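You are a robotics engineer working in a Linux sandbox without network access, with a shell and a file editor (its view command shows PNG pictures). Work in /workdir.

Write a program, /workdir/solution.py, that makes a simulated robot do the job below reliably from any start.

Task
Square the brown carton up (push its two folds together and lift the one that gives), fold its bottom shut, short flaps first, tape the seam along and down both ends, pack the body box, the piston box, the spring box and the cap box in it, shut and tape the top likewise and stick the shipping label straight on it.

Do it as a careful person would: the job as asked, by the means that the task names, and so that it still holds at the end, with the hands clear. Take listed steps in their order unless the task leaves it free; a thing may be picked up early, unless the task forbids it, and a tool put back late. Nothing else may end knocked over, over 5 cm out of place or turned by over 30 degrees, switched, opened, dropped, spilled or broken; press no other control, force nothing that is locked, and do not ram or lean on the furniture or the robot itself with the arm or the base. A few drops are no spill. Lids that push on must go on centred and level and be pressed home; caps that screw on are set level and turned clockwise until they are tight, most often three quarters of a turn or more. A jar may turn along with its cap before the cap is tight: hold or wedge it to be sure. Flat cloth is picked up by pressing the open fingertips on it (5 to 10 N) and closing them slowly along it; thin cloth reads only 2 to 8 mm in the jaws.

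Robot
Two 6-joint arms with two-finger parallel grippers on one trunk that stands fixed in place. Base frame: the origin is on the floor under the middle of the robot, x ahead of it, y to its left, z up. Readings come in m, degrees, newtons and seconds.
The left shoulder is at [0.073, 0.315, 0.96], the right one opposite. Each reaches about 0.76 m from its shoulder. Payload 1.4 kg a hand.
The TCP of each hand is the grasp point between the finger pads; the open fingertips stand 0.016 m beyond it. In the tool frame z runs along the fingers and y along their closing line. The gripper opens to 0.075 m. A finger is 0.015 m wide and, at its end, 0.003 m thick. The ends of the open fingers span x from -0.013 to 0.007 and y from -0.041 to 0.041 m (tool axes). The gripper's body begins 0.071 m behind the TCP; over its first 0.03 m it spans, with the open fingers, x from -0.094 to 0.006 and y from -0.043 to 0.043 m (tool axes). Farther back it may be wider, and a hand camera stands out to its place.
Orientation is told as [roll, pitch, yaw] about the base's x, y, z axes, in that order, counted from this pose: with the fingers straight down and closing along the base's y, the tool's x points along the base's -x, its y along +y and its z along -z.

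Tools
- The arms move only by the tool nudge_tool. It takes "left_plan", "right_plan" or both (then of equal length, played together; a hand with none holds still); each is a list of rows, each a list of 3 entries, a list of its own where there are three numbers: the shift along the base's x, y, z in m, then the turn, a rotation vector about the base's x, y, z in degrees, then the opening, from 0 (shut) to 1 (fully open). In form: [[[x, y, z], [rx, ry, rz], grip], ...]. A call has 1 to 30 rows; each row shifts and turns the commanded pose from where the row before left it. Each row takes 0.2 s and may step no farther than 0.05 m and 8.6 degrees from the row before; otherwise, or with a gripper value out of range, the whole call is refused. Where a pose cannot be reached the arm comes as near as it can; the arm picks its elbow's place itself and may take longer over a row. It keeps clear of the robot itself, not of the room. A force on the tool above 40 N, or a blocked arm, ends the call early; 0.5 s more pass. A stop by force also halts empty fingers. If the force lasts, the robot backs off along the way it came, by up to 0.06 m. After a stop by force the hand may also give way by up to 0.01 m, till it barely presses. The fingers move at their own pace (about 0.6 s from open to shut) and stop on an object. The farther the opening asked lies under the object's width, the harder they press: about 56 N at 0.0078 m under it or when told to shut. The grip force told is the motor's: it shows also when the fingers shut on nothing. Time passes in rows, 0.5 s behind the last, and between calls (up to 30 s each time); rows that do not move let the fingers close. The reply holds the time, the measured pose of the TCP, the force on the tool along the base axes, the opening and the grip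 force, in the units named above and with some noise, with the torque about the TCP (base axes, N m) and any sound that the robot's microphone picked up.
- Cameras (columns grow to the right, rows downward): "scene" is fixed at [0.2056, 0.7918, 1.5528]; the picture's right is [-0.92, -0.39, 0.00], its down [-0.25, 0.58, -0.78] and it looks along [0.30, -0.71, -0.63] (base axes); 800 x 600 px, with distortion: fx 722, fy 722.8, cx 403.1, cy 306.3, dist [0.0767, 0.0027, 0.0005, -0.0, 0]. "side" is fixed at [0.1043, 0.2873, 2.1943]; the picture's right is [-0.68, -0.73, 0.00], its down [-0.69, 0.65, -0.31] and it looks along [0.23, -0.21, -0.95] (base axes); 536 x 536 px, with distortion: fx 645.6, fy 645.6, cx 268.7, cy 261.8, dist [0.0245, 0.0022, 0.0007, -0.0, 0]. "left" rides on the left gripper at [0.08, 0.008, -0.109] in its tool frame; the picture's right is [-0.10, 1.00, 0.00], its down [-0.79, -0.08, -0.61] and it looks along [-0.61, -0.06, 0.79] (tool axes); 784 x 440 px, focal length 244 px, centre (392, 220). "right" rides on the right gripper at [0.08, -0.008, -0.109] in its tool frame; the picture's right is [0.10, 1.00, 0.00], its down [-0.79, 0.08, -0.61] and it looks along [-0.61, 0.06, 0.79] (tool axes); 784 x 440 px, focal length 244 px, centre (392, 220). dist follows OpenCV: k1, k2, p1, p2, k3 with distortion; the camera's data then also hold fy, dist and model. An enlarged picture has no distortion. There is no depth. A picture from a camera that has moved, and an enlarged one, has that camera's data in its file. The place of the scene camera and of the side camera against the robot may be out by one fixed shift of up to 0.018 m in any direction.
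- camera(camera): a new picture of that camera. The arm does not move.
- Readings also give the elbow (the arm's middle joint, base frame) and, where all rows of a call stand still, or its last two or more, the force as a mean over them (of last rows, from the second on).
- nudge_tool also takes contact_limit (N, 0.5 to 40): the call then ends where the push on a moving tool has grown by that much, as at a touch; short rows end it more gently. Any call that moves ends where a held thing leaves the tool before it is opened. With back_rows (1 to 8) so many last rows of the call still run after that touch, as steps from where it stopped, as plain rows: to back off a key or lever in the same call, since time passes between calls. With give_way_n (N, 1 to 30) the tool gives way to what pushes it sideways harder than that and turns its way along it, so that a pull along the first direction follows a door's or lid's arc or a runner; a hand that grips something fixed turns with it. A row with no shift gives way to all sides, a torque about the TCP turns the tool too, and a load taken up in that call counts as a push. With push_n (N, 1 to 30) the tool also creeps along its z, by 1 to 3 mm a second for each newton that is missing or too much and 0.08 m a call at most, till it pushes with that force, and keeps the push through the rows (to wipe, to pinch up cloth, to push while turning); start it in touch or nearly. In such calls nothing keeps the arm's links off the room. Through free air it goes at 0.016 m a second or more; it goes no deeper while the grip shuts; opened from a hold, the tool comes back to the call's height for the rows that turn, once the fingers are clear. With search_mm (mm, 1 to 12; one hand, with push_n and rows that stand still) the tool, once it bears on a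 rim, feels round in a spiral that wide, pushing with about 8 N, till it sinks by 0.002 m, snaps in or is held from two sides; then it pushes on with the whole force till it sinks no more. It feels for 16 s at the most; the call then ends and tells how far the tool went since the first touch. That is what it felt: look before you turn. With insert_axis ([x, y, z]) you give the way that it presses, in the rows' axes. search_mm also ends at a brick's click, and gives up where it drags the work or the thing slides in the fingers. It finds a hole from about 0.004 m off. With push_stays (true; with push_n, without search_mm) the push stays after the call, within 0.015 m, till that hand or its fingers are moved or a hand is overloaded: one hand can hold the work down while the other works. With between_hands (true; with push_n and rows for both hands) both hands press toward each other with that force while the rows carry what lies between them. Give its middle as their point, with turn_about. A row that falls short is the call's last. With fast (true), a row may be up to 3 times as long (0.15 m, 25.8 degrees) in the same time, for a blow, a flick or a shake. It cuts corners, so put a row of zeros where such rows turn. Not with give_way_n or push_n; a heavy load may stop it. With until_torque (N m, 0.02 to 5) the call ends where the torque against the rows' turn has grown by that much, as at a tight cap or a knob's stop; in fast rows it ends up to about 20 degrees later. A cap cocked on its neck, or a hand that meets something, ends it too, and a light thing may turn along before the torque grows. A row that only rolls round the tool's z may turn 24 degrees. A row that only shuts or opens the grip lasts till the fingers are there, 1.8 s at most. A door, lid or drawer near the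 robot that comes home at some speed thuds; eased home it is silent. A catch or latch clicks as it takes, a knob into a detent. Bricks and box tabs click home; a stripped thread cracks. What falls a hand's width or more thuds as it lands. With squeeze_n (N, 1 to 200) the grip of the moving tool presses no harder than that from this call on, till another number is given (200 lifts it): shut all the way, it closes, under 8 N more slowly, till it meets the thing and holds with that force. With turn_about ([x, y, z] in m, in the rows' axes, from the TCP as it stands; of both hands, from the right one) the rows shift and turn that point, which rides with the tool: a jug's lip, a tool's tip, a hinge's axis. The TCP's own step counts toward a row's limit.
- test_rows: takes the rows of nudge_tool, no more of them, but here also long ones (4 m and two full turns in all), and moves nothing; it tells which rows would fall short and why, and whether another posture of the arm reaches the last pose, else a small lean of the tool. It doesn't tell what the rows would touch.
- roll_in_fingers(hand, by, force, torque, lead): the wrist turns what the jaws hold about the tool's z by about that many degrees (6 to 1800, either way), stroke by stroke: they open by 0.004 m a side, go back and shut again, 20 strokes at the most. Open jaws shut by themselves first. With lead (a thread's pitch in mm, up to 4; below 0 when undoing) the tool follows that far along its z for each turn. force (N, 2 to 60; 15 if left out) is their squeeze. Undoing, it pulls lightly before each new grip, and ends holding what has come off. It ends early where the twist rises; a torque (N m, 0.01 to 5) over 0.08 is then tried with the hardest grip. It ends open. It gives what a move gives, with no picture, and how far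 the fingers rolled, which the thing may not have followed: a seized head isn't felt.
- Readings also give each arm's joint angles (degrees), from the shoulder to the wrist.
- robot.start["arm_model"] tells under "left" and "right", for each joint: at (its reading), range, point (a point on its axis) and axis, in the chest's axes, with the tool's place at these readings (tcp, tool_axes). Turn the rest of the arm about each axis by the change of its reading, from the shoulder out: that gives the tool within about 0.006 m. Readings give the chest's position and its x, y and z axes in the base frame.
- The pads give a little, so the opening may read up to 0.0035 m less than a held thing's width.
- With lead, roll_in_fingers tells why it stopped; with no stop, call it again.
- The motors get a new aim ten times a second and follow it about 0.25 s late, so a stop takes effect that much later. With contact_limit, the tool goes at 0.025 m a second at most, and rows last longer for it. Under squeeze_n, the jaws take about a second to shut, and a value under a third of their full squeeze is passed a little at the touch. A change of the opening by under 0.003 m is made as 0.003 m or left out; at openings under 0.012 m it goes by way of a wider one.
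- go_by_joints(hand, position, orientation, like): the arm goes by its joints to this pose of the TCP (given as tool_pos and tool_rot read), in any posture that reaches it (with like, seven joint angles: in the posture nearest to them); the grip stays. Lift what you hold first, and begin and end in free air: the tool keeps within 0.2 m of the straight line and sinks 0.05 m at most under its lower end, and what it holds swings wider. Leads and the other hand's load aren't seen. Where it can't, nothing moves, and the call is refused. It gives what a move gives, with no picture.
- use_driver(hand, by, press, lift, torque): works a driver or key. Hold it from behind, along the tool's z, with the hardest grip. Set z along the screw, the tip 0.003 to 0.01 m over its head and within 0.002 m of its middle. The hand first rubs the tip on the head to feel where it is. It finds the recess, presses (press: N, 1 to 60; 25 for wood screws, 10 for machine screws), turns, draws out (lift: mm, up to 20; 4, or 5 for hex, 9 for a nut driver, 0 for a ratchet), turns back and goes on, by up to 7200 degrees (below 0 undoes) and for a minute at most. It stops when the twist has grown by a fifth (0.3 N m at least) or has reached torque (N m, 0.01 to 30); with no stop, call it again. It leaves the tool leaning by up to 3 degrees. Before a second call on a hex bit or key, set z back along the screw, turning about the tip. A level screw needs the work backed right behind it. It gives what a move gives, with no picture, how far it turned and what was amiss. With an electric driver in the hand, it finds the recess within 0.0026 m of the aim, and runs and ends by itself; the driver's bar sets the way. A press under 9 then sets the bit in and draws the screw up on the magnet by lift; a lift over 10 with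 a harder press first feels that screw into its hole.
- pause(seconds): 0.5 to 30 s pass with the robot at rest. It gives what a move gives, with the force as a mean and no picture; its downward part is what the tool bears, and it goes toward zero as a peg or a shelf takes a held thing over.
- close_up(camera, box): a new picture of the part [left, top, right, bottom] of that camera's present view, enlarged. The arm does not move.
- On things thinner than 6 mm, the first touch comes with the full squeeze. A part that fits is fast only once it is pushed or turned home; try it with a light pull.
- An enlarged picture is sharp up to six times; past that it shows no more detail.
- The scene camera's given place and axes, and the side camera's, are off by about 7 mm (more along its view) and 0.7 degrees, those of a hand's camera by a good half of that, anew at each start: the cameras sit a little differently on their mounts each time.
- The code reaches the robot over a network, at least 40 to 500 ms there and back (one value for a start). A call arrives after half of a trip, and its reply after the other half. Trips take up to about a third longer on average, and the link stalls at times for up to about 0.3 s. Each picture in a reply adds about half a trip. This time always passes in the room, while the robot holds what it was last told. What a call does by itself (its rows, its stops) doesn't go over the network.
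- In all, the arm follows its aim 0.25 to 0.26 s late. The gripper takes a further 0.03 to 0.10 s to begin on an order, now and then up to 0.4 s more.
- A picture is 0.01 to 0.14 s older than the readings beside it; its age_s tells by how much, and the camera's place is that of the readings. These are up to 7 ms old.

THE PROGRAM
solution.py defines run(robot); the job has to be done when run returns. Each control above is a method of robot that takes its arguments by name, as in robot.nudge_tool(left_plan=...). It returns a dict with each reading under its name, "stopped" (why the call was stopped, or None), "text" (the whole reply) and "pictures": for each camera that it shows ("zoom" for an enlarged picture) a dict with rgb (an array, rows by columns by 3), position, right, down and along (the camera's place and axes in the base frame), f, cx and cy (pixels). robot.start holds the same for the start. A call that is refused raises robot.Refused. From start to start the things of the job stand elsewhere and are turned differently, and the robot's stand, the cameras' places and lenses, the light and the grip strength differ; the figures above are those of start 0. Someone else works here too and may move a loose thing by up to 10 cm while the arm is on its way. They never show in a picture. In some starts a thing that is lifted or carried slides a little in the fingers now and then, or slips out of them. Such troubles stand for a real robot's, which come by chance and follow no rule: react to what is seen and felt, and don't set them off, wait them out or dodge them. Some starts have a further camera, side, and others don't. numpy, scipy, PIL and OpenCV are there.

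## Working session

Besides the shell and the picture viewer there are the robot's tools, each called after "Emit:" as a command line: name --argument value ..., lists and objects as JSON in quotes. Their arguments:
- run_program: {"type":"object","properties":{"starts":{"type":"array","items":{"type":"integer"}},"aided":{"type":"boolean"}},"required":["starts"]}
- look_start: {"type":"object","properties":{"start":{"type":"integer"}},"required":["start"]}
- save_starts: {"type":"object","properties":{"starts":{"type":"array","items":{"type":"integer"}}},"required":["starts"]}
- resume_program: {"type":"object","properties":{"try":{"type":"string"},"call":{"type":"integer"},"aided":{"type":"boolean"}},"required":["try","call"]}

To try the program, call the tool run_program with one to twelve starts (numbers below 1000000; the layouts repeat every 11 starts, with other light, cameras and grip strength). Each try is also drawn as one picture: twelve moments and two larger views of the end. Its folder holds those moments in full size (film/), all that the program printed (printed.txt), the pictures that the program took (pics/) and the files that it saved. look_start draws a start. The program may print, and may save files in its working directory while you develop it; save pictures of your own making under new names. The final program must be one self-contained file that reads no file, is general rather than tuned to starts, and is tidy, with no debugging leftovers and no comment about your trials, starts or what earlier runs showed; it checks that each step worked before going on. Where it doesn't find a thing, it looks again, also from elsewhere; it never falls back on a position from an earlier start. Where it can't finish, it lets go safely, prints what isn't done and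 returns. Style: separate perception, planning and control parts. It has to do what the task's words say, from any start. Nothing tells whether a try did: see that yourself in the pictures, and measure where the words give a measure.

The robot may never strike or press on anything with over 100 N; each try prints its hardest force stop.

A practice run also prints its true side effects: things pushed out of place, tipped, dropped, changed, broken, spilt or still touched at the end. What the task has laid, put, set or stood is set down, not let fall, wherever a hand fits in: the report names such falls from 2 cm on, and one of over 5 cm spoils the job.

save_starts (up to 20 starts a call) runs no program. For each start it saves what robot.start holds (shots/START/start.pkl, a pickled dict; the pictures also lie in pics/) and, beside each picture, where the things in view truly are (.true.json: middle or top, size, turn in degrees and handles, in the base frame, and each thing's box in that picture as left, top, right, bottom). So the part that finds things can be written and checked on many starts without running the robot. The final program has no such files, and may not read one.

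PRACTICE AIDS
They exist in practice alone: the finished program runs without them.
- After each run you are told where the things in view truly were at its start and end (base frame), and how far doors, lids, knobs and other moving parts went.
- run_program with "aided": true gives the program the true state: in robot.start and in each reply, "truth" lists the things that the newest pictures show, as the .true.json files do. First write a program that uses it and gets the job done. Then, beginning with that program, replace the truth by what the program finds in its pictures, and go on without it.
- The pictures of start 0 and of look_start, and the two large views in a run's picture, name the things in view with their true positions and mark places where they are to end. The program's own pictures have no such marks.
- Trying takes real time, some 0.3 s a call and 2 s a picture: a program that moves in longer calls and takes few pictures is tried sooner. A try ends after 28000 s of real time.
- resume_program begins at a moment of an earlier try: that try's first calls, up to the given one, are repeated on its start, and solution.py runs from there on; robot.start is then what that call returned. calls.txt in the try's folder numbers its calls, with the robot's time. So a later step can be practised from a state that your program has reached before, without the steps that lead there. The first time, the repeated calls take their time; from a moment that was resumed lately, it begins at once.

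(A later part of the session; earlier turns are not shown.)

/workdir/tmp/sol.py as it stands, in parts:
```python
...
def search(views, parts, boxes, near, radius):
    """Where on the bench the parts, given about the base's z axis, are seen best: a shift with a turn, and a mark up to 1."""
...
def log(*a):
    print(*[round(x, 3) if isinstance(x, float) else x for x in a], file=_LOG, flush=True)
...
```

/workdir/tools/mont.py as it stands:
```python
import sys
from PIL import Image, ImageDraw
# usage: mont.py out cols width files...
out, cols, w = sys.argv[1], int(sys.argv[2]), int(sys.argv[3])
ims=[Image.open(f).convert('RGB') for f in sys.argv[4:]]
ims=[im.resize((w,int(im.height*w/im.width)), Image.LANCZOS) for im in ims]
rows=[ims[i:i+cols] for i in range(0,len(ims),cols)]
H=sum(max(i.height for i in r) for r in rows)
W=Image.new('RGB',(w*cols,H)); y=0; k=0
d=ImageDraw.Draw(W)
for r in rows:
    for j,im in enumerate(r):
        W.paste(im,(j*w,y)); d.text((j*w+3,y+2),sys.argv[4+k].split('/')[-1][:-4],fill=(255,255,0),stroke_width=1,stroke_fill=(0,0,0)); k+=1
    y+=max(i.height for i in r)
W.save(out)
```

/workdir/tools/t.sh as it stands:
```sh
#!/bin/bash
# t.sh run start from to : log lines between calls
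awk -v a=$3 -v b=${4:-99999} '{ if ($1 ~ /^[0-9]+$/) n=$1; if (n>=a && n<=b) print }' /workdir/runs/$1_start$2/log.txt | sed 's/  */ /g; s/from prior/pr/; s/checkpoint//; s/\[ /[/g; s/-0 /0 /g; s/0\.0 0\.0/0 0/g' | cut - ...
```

View /workdir/tmp/m2.png

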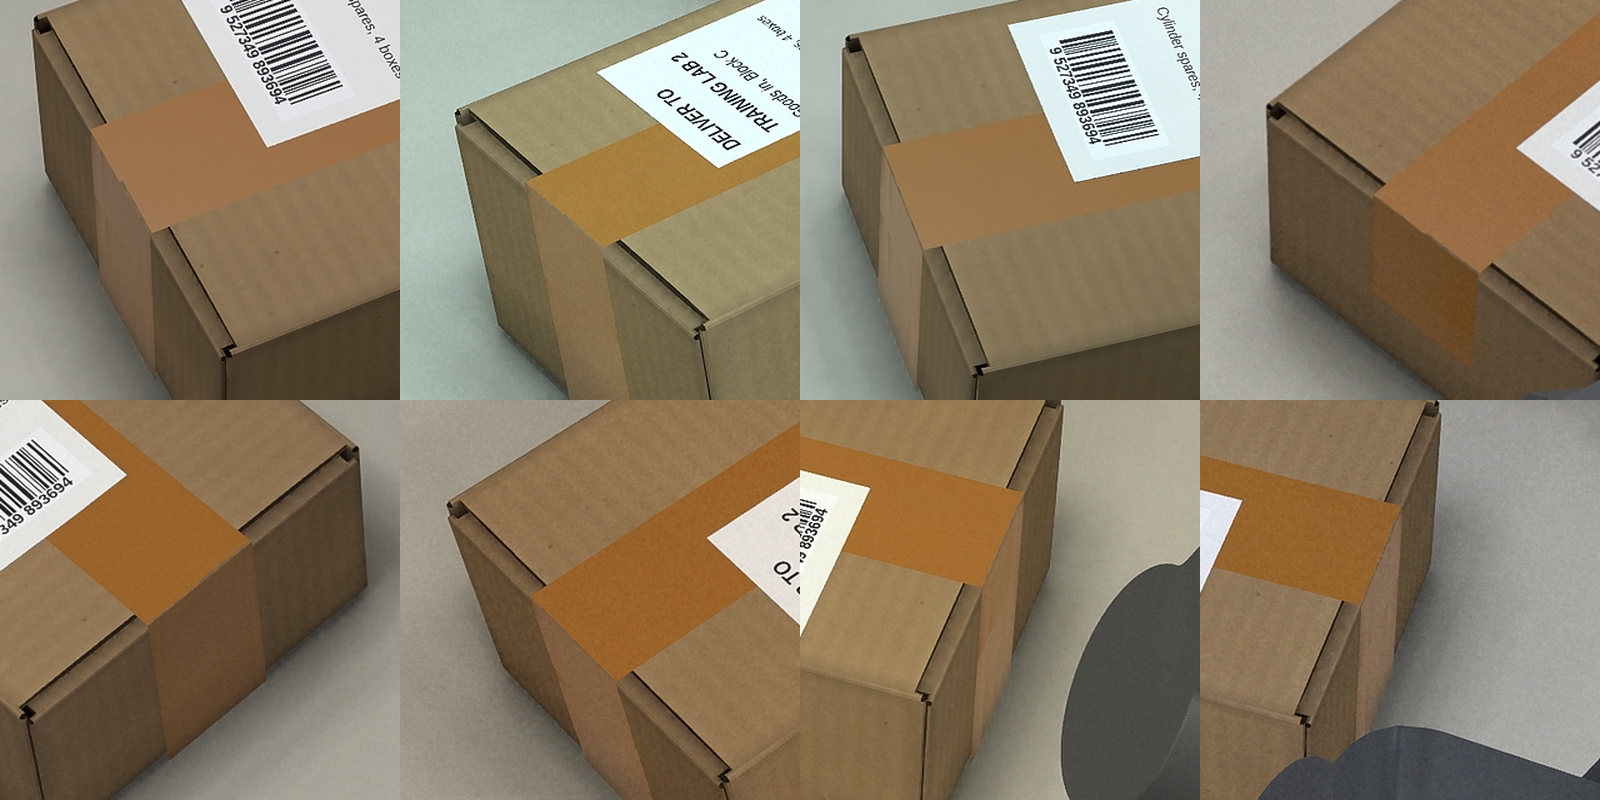

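```bash
cd /workdir && CUT=150 tools/t.sh 074 62 316 346 | grep -v "body\|^ *cpu" | sed 's/ | R/ R/; s/shift.*//' | cut -c1-120 | awk '/roller|heard|tilt/' | tr '\n' ' '; echo; echo; CUT=150 tools/t.sh 074 62 778 798 | grep -v "body\|^ *cpu" | sed 's/ | R/ R/' | cut -c1-135; ls runs/074_start62/pics | awk -F_ '$1>355 && $1<790 && /scene.png/' | tr '\n' ' '
```

```text
 roller [-120.969 0.681 -50.005]   ! 320 ['heard: rip, rip']  roller [-117.515 0.917 -16.056]   roller [-120.144 -0.074 -10.527]   roller [-96.043 -2.992 16.346]   roller [-94.968 0.956 12.087]   ! 325 ['heard: rip']  roller [-64.141 -0.396 10.995]   ! 328 ['heard: rip, rip']  roller [-1.33 6.395 10.437]   ! 329 ['heard: rip, rip']  roller [51.012 3.14 9.419]   ! 330 ['heard: rip, rip, rip']  roller [93.381 -1.976 8.534]   roller [93.019 -2.175 14.498]   roller [130.21 -6.769 -10.762]   roller [116.623 -0.152 -11.988]   roller [109.534 4.243 -30.262]   roller [109.352 2.678 -44.967]   tilt 50 [111.249 2.248 -49.55 ]  tilt 46 [111.661 0.853 -48.881]  tilt 42 [113.187 4.776 -52.255]  ! 341 ['heard: snap']  tilt 38 [115.561 6.63 -55.695] 

778 move t1148 R 638 -67 984 e -1 1 -2/0 1 0 F -2 0 -5 w22 lag47*
779 move t1150 R 639 -69 986 e 0 -1 -0/0 0 0 F -1 0 -4 w22 lag45*
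780 move t1152 R 630 -66 990 e 2 -3 4/0 -1 0 F 1 -1 -3 w22
 roller [-121.226 0.963 -50.941] shift [0. -0.578 0. ]
781 move t1155 L 458 31 852 e -2 8 -9/1 1 0 F -2 1 14 w28 R 630 -63 1024 e 1 -1 -1/0 0 0 F 0 0 -5 w22
 ! 781 ['heard: rip, rip']
 roller [-119.421 0.034 -16.409] shift [0. -0.598 0. ]
782 move t1156 L 457 31 852 e -3 8 -9/1 1 0 F -1 1 14 w28 g4:9+0,94 R 630 -63 1026 e -1 0 0/0 0 0 F 0 -1 -5 w22
 roller [-119.62 -0.076 -14.929] shift [-2.421 -0.553 0. ]
783 move t1159 R 620 -58 1060 e -2 1 4/0 0 0 F 0 0 -4 w22
 roller [-95.214 -1.262 18.937] shift [-2.421 0.205 0. ]
784 move t1160 R 621 -59 1061 e -1 0 5/0 -1 0 F -2 0 -6 w22
785 move t1161 R 623 -59 1062 e 1 0 6/0 -1 0 F -4 -1 -5 w22
786 move t1162 R 622 -58 1059 e 0 0 3/0 0 0 F 1 1 -3 w22
787 move t1163 R 623 -60 1050 e 1 -1 -0/0 0 0 F -2 0 -2 w22
 ! 787 ['heard: rip']
 roller [-97.223 -0.334 8.637] shift [-2.421 0.405 0. ]
788 move t1165 R 613 -55 1049 e 9 -5 0/-1 -3 -1 F 2 0 2 w22
 ! 788 ['heard: rip']
 roller [-73.822 -0.575 8.207] shift [-2.421 0.75 0. ]
!! RETRY 788 seal the roller has left its way
789 move t1167 L 461 31 855 e 4 0 3/0 -1 0 F -2 1 6 w28 g4:8+0,89 R 616 -56 1051 e 3 -1 2/0 -1 0 F -2 0 -4 w22
790 move t1169 L 462 31 856 e 5 1 4/0 -1 0 F 1 0 1 w48
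791 move t1171 R 616 -57 1051 e 3 -1 2/0 -1 0 F 0 -1 -4 w22
792 move t1172 L 435 43 905 e 0 3 1/0 0 0 F 1 0 0 w48 R 617 -58 1099 e 4 -3 -0/0 -1 0 F -2 -1 -5 w22
 see 795 carton 0.90/0.62/0.65/0.81/0.91 (siscle) at [0.536 -0.016 0.792] h-26 pr [-1. -1.] 1.3 open 90/89 lt=90/83 rt=90/83 ERR -2.0 -
796 let_go t1177 L 300 360 1030 e 0 0 -0/0 0 0 F 1 0 0 w48
797 put_gun t1183 R 401 -332 855 e 1 -1 0/0 0 0 F -1 1 -5 w22
 ! 797 ['heard: snap']
798 move t1185 R 402 -332 781 e 2 -2 -1/0 0 0 F 0 0 -3 w22
382_scene.png 385_scene.png 390_scene.png 408_scene.png 415_scene.png 428_scene.png 433_scene.png 437_scene.png 443_scene.png 458_scene.png 463_scene.png 473_scene.png 489_scene.png 493_scene.png 497_scene.png 501_scene.png 505_scene.png 516_scene.png 526_scene.png 530_scene.png 534_scene.png 538_scene.png 542_scene.png 560_scene.png 565_scene.png 576_scene.png 587_scene.png 591_scene.png 595_scene.png 599_scene.png 603_scene.png 622_scene.png 628_scene.png 641_scene.png 656_scene.png 660_scene.png 665_scene.png 696_scene.png 703_scene.png 718_scene.png 724_scene.png 737_scene.png 743_scene.png 760_scene.png 774_scene.png 778_scene.png 
```

```bash
cd /workdir && cat > tools/tape.py <<'EOF'
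import re, sys, glob
for run in sys.argv[1:]:
  for f in sorted(glob.glob('/workdir/runs/%s*/log.txt' % run)):
    out, snd = [], ''
    for l in open(f):
        if 'plan tape [' in l: out.append('\n   '); snd = ''
        m = re.search(r"heard: ([a-z, ]+)", l)
        if m: snd += ''.join({'rip': 'r', 'snap': 'S'}.get(w, '?') for w in m[1].split(', '))
        m = re.match(r"\s+(roller|tilt \d+) \[([^\]]*)\]", l)
        if m:
            v = [float(x) for x in m[2].split()]
            if m[1] == 'roller': out.append('%.0f,%.0f%s' % (v[0], v[2], snd and ':' + snd))
            elif snd: out.append('t%s:%s' % (m[1][5:], snd))
            snd = ''
    print(f.split('/')[3][4:], ' '.join(out).lstrip('\n'))
EOF
python3 tools/tape.py 074; python3 tools/mont.py tmp/m1.png 3 530 runs/074_start62/z35*.png runs/074_start62/pics/385_scene.png runs/074_start62/pics/408_scene.png
```

```text
start41     -126,-49 -125,-11:rr -127,-5 -100,15 -103,12:r -71,11:r -16,11:rr 39,13:rrr 83,14:rr 81,18 119,-16 109,-12:r 107,-31:r 107,-46:r t42:S 
    -124,-53 -124,-14:rSrr -122,-3 -100,14 -98,10:r -67,8:r -11,9:rrr 43,10:rrr 87,10:rrr 86,14 124,-13 112,-16 111,-31:r 111,-45:r t38:S
start44     -121,-50 -120,-12:r -121,-6 -96,16 -95,14 -63,13:rr -2,13:rr 49,14:rrr 91,14:rrr 92,19 128,-10 116,-13 108,-28:r 108,-46:r t42:S 
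    -119,-55 -118,-9:rSr -119,-9 -94,14:r -95,13 -61,11:r -7,12:rrr 46,13:rrr 89,12:rr 88,15 126,-7 120,-19 119,-32:r 119,-49:rSr t38:S
start52     -121,-52 -118,-14:rr -121,-11 -94,15 -93,13:r -62,11:r -4,12:rr 48,13:rrr 89,13:rrr 87,16 127,-17 115,-12 111,-27:r 111,-43:r t38:S 
    -121,-52 -120,-14:rSr -120,-4 -97,15 -95,12 -63,10:rr -7,10:rr 48,11:rr 91,10:rrr 90,14 126,-7 116,-17 115,-31:r 115,-48:rSr t38:S
start56     -122,-50 -119,-14:rr -122,-13 -96,18 -95,12:r -68,11:r -6,11:rr 47,11:rrr 87,10:rr 87,12 126,-20 114,-11 110,-30:r 110,-45:r t38:S 
    -121,-51 -120,-15:rr -121,-13 -100,17 -97,10 -60,8:r -7,8:rr 46,9:rrr 87,8:rr 87,10 124,-19 115,-16 114,-35:r 114,-49:r t38:S
start57     -124,-51 -122,-13:rr -126,-10 -98,15 -99,11:r -64,10:r -8,10:rr 48,11:rrr 93,12:rrr 91,14 126,-12 111,-11:r 111,-33:r 110,-48:r t38:S 
    -121,-52 -119,-16:rr -122,-14 -94,14 -92,9:r -62,8:r -7,8:rr 47,9:rrr 90,9:rrr 90,11 128,-16 114,-19:r 113,-37 113,-52:rSr t38:S 
    -121,-53 -118,-17:rSrr -121,-16 -91,12 -93,8:r -62,8:r -5,8:rr 49,8:rrr 90,8:rrr 91,11 129,-18 115,-16:r 113,-34:r 113,-51:rSr t38:S
start58     -121,-51 -117,-17:rr -119,-13 -93,17 -93,13:r -64,13:r -5,12:rr 49,12:rrr 90,11:rrr 92,12 129,-18 118,-15:r 116,-30:r 117,-48:r t38:S 
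    -122,-56 -120,-20 -120,-48 -121,-17 -120,-46 
    -123,-51 -121,-11:rSrr -121,-7 -98,17 -97,12:r -61,10:r -7,9:rr 46,9:rrr 88,8:rr 91,10 123,-13 117,-22 115,-34:r 115,-49:r t38:S
start59     -122,-53 -117,-16:r -120,-15 -98,15 -93,11:r -66,10:r -7,10:rr 48,9:rrr 92,9:rrr 90,12 126,-21 115,-13 110,-32:r 110,-46:r t50:r t38:S 
    -123,-52 -121,-15:rSrr -121,-10 -99,16 -96,10:r -62,8:r -7,8:rr 45,7:rrr 89,6:rr 88,9 123,-17 115,-18:r 114,-35:r 114,-50:r t38:S
start60     -122,-52 -120,-15:rr -122,-13 -100,17 -97,14 -60,12:rr -5,12:rr 49,12:rrr 90,12:rrr 88,14 126,-17 115,-11 114,-30:r 114,-43:r t38:S 
    -118,-49 -117,-14:rSrr -117,-11 -94,15 -97,12 -56,11:rr 0,11:rrr 54,10:rrr 97,9:rrr 98,12 133,-11 121,-17 119,-32:r 120,-49:r t38:S
start61     -121,-50 -118,-13:rr -120,-12 -95,12 -95,11:r -66,11:r -4,10:rr 51,9:rrr 91,9:rrr 93,11 128,-17 116,-15 115,-35:r 115,-51:r t38:S 
    -118,-55 -116,-20:rSr -118,-18 -98,15 -94,14 -63,13:r -2,13:rr 52,11:rrr 94,10:rrr 96,12 131,-21 122,-17 121,-35:r 121,-52:rSr t38:S
start62     -121,-50 -118,-16:rr -120,-11 -96,16 -95,12 -64,11:r -1,10:rr 51,9:rr 93,9:rrr 93,14 130,-11 117,-12 110,-30 109,-45 t38:S 
    -121,-51 -119,-16:rr -120,-15 -95,19 -97,9:r -74,8:r 
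    -122,-51 -120,-15:rr -120,-10 -97,17 -98,10:r -61,8:r -6,8:rr 46,8:rrr 88,7:rr 87,8 124,-20 118,-24 116,-39:r 116,-53:rSr t38:S
start64     -121,-49 -119,-12:r -122,-10 -97,18 -94,15:r -66,13:r -4,14:rr 49,14:rrr 93,14:rrr 93,16 128,-13 116,-14 111,-27:r 112,-43 t42:S 
    -122,-54 -121,-15:rSr -122,-7 -96,13 -100,12:r -65,11:rr -7,11:rrr 45,12:rrr 88,11:rrr 89,14 127,-15 116,-15 114,-29:r 114,-43:r t38:S
start65     -127,-53 -126,-18:r -126,-10 -102,13 -104,11:r -69,10:r -14,11:rr 38,12:rrr 81,12:rr 79,14 118,-11 109,-17 106,-29:r 107,-44:r t38:S 
    -123,-50 -123,-15:rr -122,-3 -101,16 -96,7 -64,7:r -9,6:rrr 45,7:rrr 89,7:rrr 89,10 123,-13 114,-20:r 114,-34:r 114,-49:r t38:S
```

View /workdir/tmp/m1.png

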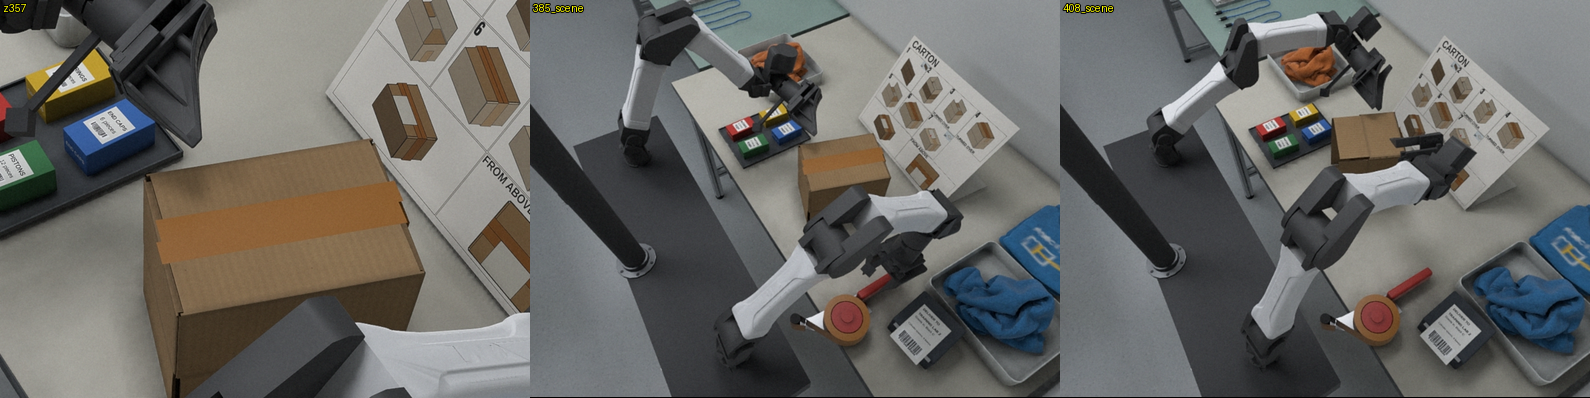

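```bash
cd /workdir && f() { CUT=200 tools/t.sh 074 $1 $2 $3 | grep -v "body\|^ *cpu" | sed 's/ | R/ R/; s/move t[0-9]* //; s/ w22//; s/shift.*//' | cut -c1-135; }; grep -h "plan tape \[" runs/074_start{62,58,64}/log.txt | cut -c1-90;  f 62 331 338; echo; f 56 389 396; echo; f 58 826 833; echo; f 58 915 917
```

```text
   plan tape [ 11.85   0.    54.     0.06  80.   -42.15 -59.28] 0.24
   plan tape [ 13.65   1.57  54.04   0.06  80.   -46.19 -53.69] 0.179
   plan tape [ 14.    16.11  54.    -0.01  80.   -55.   -74.88] 0.165
   plan tape [ 13.33   0.75  54.     0.06  78.11 -40.42 -57.71] 0.23
   plan tape [ 14.     6.56  54.     0.06  80.   -49.5  -49.12] 0.084
   plan tape [ 14.    13.02  54.    -0.    66.68 -53.56 -56.16] -0.141
   plan tape [  6.75   0.    54.08   0.06  80.   -37.57 -63.61] 0.241
   plan tape [  1.12  10.71  54.    -0.01  80.   -55.   -65.14] 0.052
331 R 293 50 1076 e 1 -1 5/1 1 -1 F 1 1 -3
 roller [93.019 -2.175 14.498] 
332 R 257 68 1047 e -1 3 8/1 0 0 F 0 0 -4
 roller [130.21 -6.769 -10.762] 
333 R 257 67 1039 e -1 2 -1/0 0 0 F 0 0 -3
334 R 258 64 1042 e 0 -1 2/1 0 0 F 0 2 -4
335 R 264 58 1043 e -1 0 4/0 0 0 F -2 2 -4
 roller [116.623 -0.152 -11.988] 
336 L 467 49 917 e -1 2 -5/0 2 0 F 2 -1 16 w0 g4:10+0,73 R 267 55 1022 e 2 -2 0/-1 -2 -1 F -3 2 -2
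 roller [109.534 4.243 -30.262] 
337 R 268 57 1007 e 2 -3 1/-1 -1 -1 F -4 1 -2
 roller [109.352 2.678 -44.967] 
338 R 278 53 1014 e 1 -3 -1/-1 0 -1 F 0 0 -6 lag45*
 tilt 50 [111.249 2.248 -49.55 ]

389 R 249 50 1037 e -1 -1 1/1 0 0 F 0 0 -4
 roller [126.178 -1.823 -19.573] 
390 R 249 51 1035 e -1 -1 -1/0 0 0 F 0 0 -5
391 R 250 51 1034 e 0 0 -2/0 0 0 F 0 -1 -5
392 R 250 51 1035 e 0 0 -1/0 0 0 F 0 0 -4
393 R 258 47 1042 e 0 0 6/1 -1 0 F -1 1 -4
 roller [113.912 -3.257 -11.458] 
394 L 461 41 916 e 0 0 -5/0 2 0 F 2 -1 15 w0 g4:10+0,72 R 260 45 1023 e 2 1 5/0 -1 0 F -4 2 -3
 ! 394 ['heard: rip']
 roller [110.114 -0.813 -29.682] 
395 R 259 45 1008 e 2 0 4/0 -1 0 F -5 2 -3
 ! 395 ['heard: rip']
 roller [110.13 -0.292 -44.827] 
396 R 269 39 1016 e 0 0 4/0 -1 0 F -2 1 -6
 tilt 50 [111.558 0.513 -47.253]

826 R 653 -33 982 e -2 -1 -3/-1 1 0 F -1 -1 -4 lag48*
827 R 653 -31 985 e -2 2 -0/0 1 0 F -2 -1 -4 lag45*
828 R 653 -31 985 e -2 1 -0/0 1 0 F 0 -1 -3 lag46*
829 R 649 -29 984 e 5 -2 -1/0 0 -1 F -1 0 -3 lag46*
 roller [-122.121 1.286 -56.48 ] 
830 L 472 65 852 e -4 4 -9/2 1 1 F -2 1 13 w28 g4:8+0,94 R 648 -27 1021 e 3 -1 -5/0 0 -1 F 0 0 -4 lag47*
 roller [-119.721 0.466 -19.522] 
831 R 647 -26 992 e 0 1 7/0 -1 -1 F 0 -1 -4
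 roller [-120.166 -3.274 -48.021] 
832 L 472 65 852 e -4 4 -9/2 1 1 F -4 3 14 w28 g4:8+0,94 R 647 -30 1023 e 1 -1 -2/0 0 -1 F -3 -1 -5
 roller [-121.467 2.514 -17.252] 
833 R 648 -27 995 e -1 2 9/0 0 0 F 1 0 -3
 roller [-120.202 -2.73 -45.749] 
!! RETRY 833 seal the tape does not take

915 R 660 -16 986 e -1 1 1/0 0 0 F -2 -1 -4
916 R 652 -15 989 e 3 -3 3/0 -1 0 F -1 -1 -4
 roller [-122.505 0.412 -51.397] 
917 L 475 70 852 e -5 3 -9/2 1 0 F -2 2 15 w28 R 651 -13 1029 e 1 -2 4/0 -1 -1 F 0 -1 -5
 ! 917 ['heard: rip, snap, rip, rip']
 roller [-121.035 -0.11 -11.101] 
```

```bash
cd /workdir && CUT=210 tools/t.sh 074 56 136 166 | grep -v "body\|^ *cpu" | sed 's/move t[0-9]* //' | cut -c1-170; grep -h "plan square" runs/074_start56/log.txt | cut -c1-120
```

```text
136 L 396 53 757 e -1 2 -1/0 0 0 F -1 1 3 w0 | R 457 -234 765 e 0 0 -1/0 0 0 F 1 0 0 w75
137 L 396 53 757 e -1 3 1/0 0 0 F 0 0 4 w0 | R 458 -234 764 e 0 -1 0/0 0 0 F -2 0 4 w75
138 L 396 53 757 e -1 3 3/0 0 0 F -2 1 5 w0
 table 0.002 0.002
139 R 458 -234 764 e 0 -1 0/0 0 0 F -1 1 5 w75
140 L 410 49 762 e 0 1 -1/0 0 0 F 0 1 1 w0
141 L 408 50 761 e -2 2 -3/1 0 0 F 0 0 0 w0
142 L 409 48 763 e -2 0 -1/0 0 0 F 0 1 0 w0
143 L 411 47 764 e 1 0 0/0 0 0 F 1 -1 0 w0
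144 L 428 45 761 e 0 2 -2/0 0 0 F -1 0 0 w0
145 L 431 44 761 e 1 1 -0/0 0 0 F -1 1 0 w0
146 L 432 43 761 e 0 1 1/0 0 0 F -1 1 0 w0
147 L 435 42 760 e 1 -1 3/0 0 0 F -2 0 2 w0
148 L 437 41 760 e 1 -1 4/0 0 0 F -2 1 3 w0
149 L 439 40 760 e 2 -2 6/0 0 0 F -2 0 4 w0
150 L 440 40 760 e 2 -2 8/0 0 0 F -2 1 4 w0
 ledge 0.003
151 L 438 39 758 e -2 -1 -2/0 1 0 F -2 -1 10 w0
 see 153 carton 0.97 (sisc) at [0.555 -0.017 0.742] h-107 pr [13. -8.] 3.7 open 2/2 ERR -1.2 0.1 0.4 | 0.0 -0.0 -0.0
154 R 461 -219 765 e 1 4 1/1 0 1 F -2 -3 3 w75
155 L 437 37 758 e -2 -3 -1/-1 1 -1 F -3 2 12 w0 | R 468 -214 821 e 6 2 3/0 -2 0 F 0 -4 -1 w75
 see 157 carton 0.48/0.98 (sisc) at [0.558 -0.015 0.742] h-106 pr [3. 2.] 1.0 open 21/21 ERR -0.4 -0.4 -0.0 | -0.0 0.2 -0.1
158 L 443 36 760 e 6 -4 2/-1 -1 -1 F 1 0 0 w0 | R 472 -180 871 e -45 -150 6/-27 2 -22 F 0 1 0 w75
 !! STOP 158 stopped in row 9 (left hand): the force on the tool passed its limit at 40 N (the readings are from after the ['stopped in row 9 (left hand): the force on th
!! RETRY 158 square_up an arm was stopped
159 L 441 36 759 e -2 0 -1/0 0 0 F -1 0 -1 w0 | R 473 -179 871 e 1 1 0/0 0 0 F -1 -1 1 w75
160 L 445 34 763 e 2 -2 3/0 -1 0 F 0 0 -1 w20
161 R 473 -179 871 e 1 1 0/0 0 0 F 0 0 1 w75
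162 L 421 46 811 e -3 0 -3/0 1 0 F 1 -1 -1 w20 | R 457 -201 922 e -1 0 0/0 0 0 F 0 0 -1 w75
 see 166 carton 0.91 (siscleri) at [0.587 0.025 0.742] h-98 pr [29. 40.] 7.7 open 8/8 ERR -0.6 -0.1 0.2 | -0.1 -0.1 -0.2
 ! regain 167 left True (np.float64(0.003100458905143181), np.float64(0.7776971706476553))
 ! regain 168 right True (np.float64(0.0008453379542041075), np.float64(0.4292031831306594))
   plan square [-0.024 28.915  5.954 -0.022 36.296 -9.983 41.416 22.101] 1.142
   plan square [-0.024 28.678  5.899 -0.022 37.237 -9.558 41.069 22.348] 1.061
```

```bash
cd /workdir && ls src exp tools && wc -l src/*.py
```

```text
exp:
a1.py
a2.py
a3.py
a4.py
a5.py
a6.py
a7.py
a8.py
a9.py
d1.py
d2.py
d3.py
e1.py
e10.py
e11.py
e12.py
e13.py
e14.py
e2.py
e3.py
e4.py
e5.py
e6.py
e7.py
e8.py
e9.py
gunlib.py
h1.py
j1.py
j2.py
j3.py
j4.py
l1.py
l2.py
l3.py
m1.py
s1.py

src:
control.py
dev.py
geom.py
head.py
keys.py
main.py
model.py
plan.py
sight.py
space.py
steps.py
vision.py
world_dev.py

tools:
blog.sh
cp.py
dr.sh
dry.py
dryall.sh
final.py
fitk.py
last.sh
lib.py
mk.sh
mont.py
off.py
rect.py
s.sh
sum.sh
t.sh
tape.py
   289 src/control.py
   136 src/dev.py
   220 src/geom.py
     6 src/head.py
    10 src/keys.py
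    14 src/main.py
   120 src/model.py
   887 src/plan.py
   209 src/sight.py
   188 src/space.py
   915 src/steps.py
   259 src/vision.py
    70 src/world_dev.py
  3323 total
```

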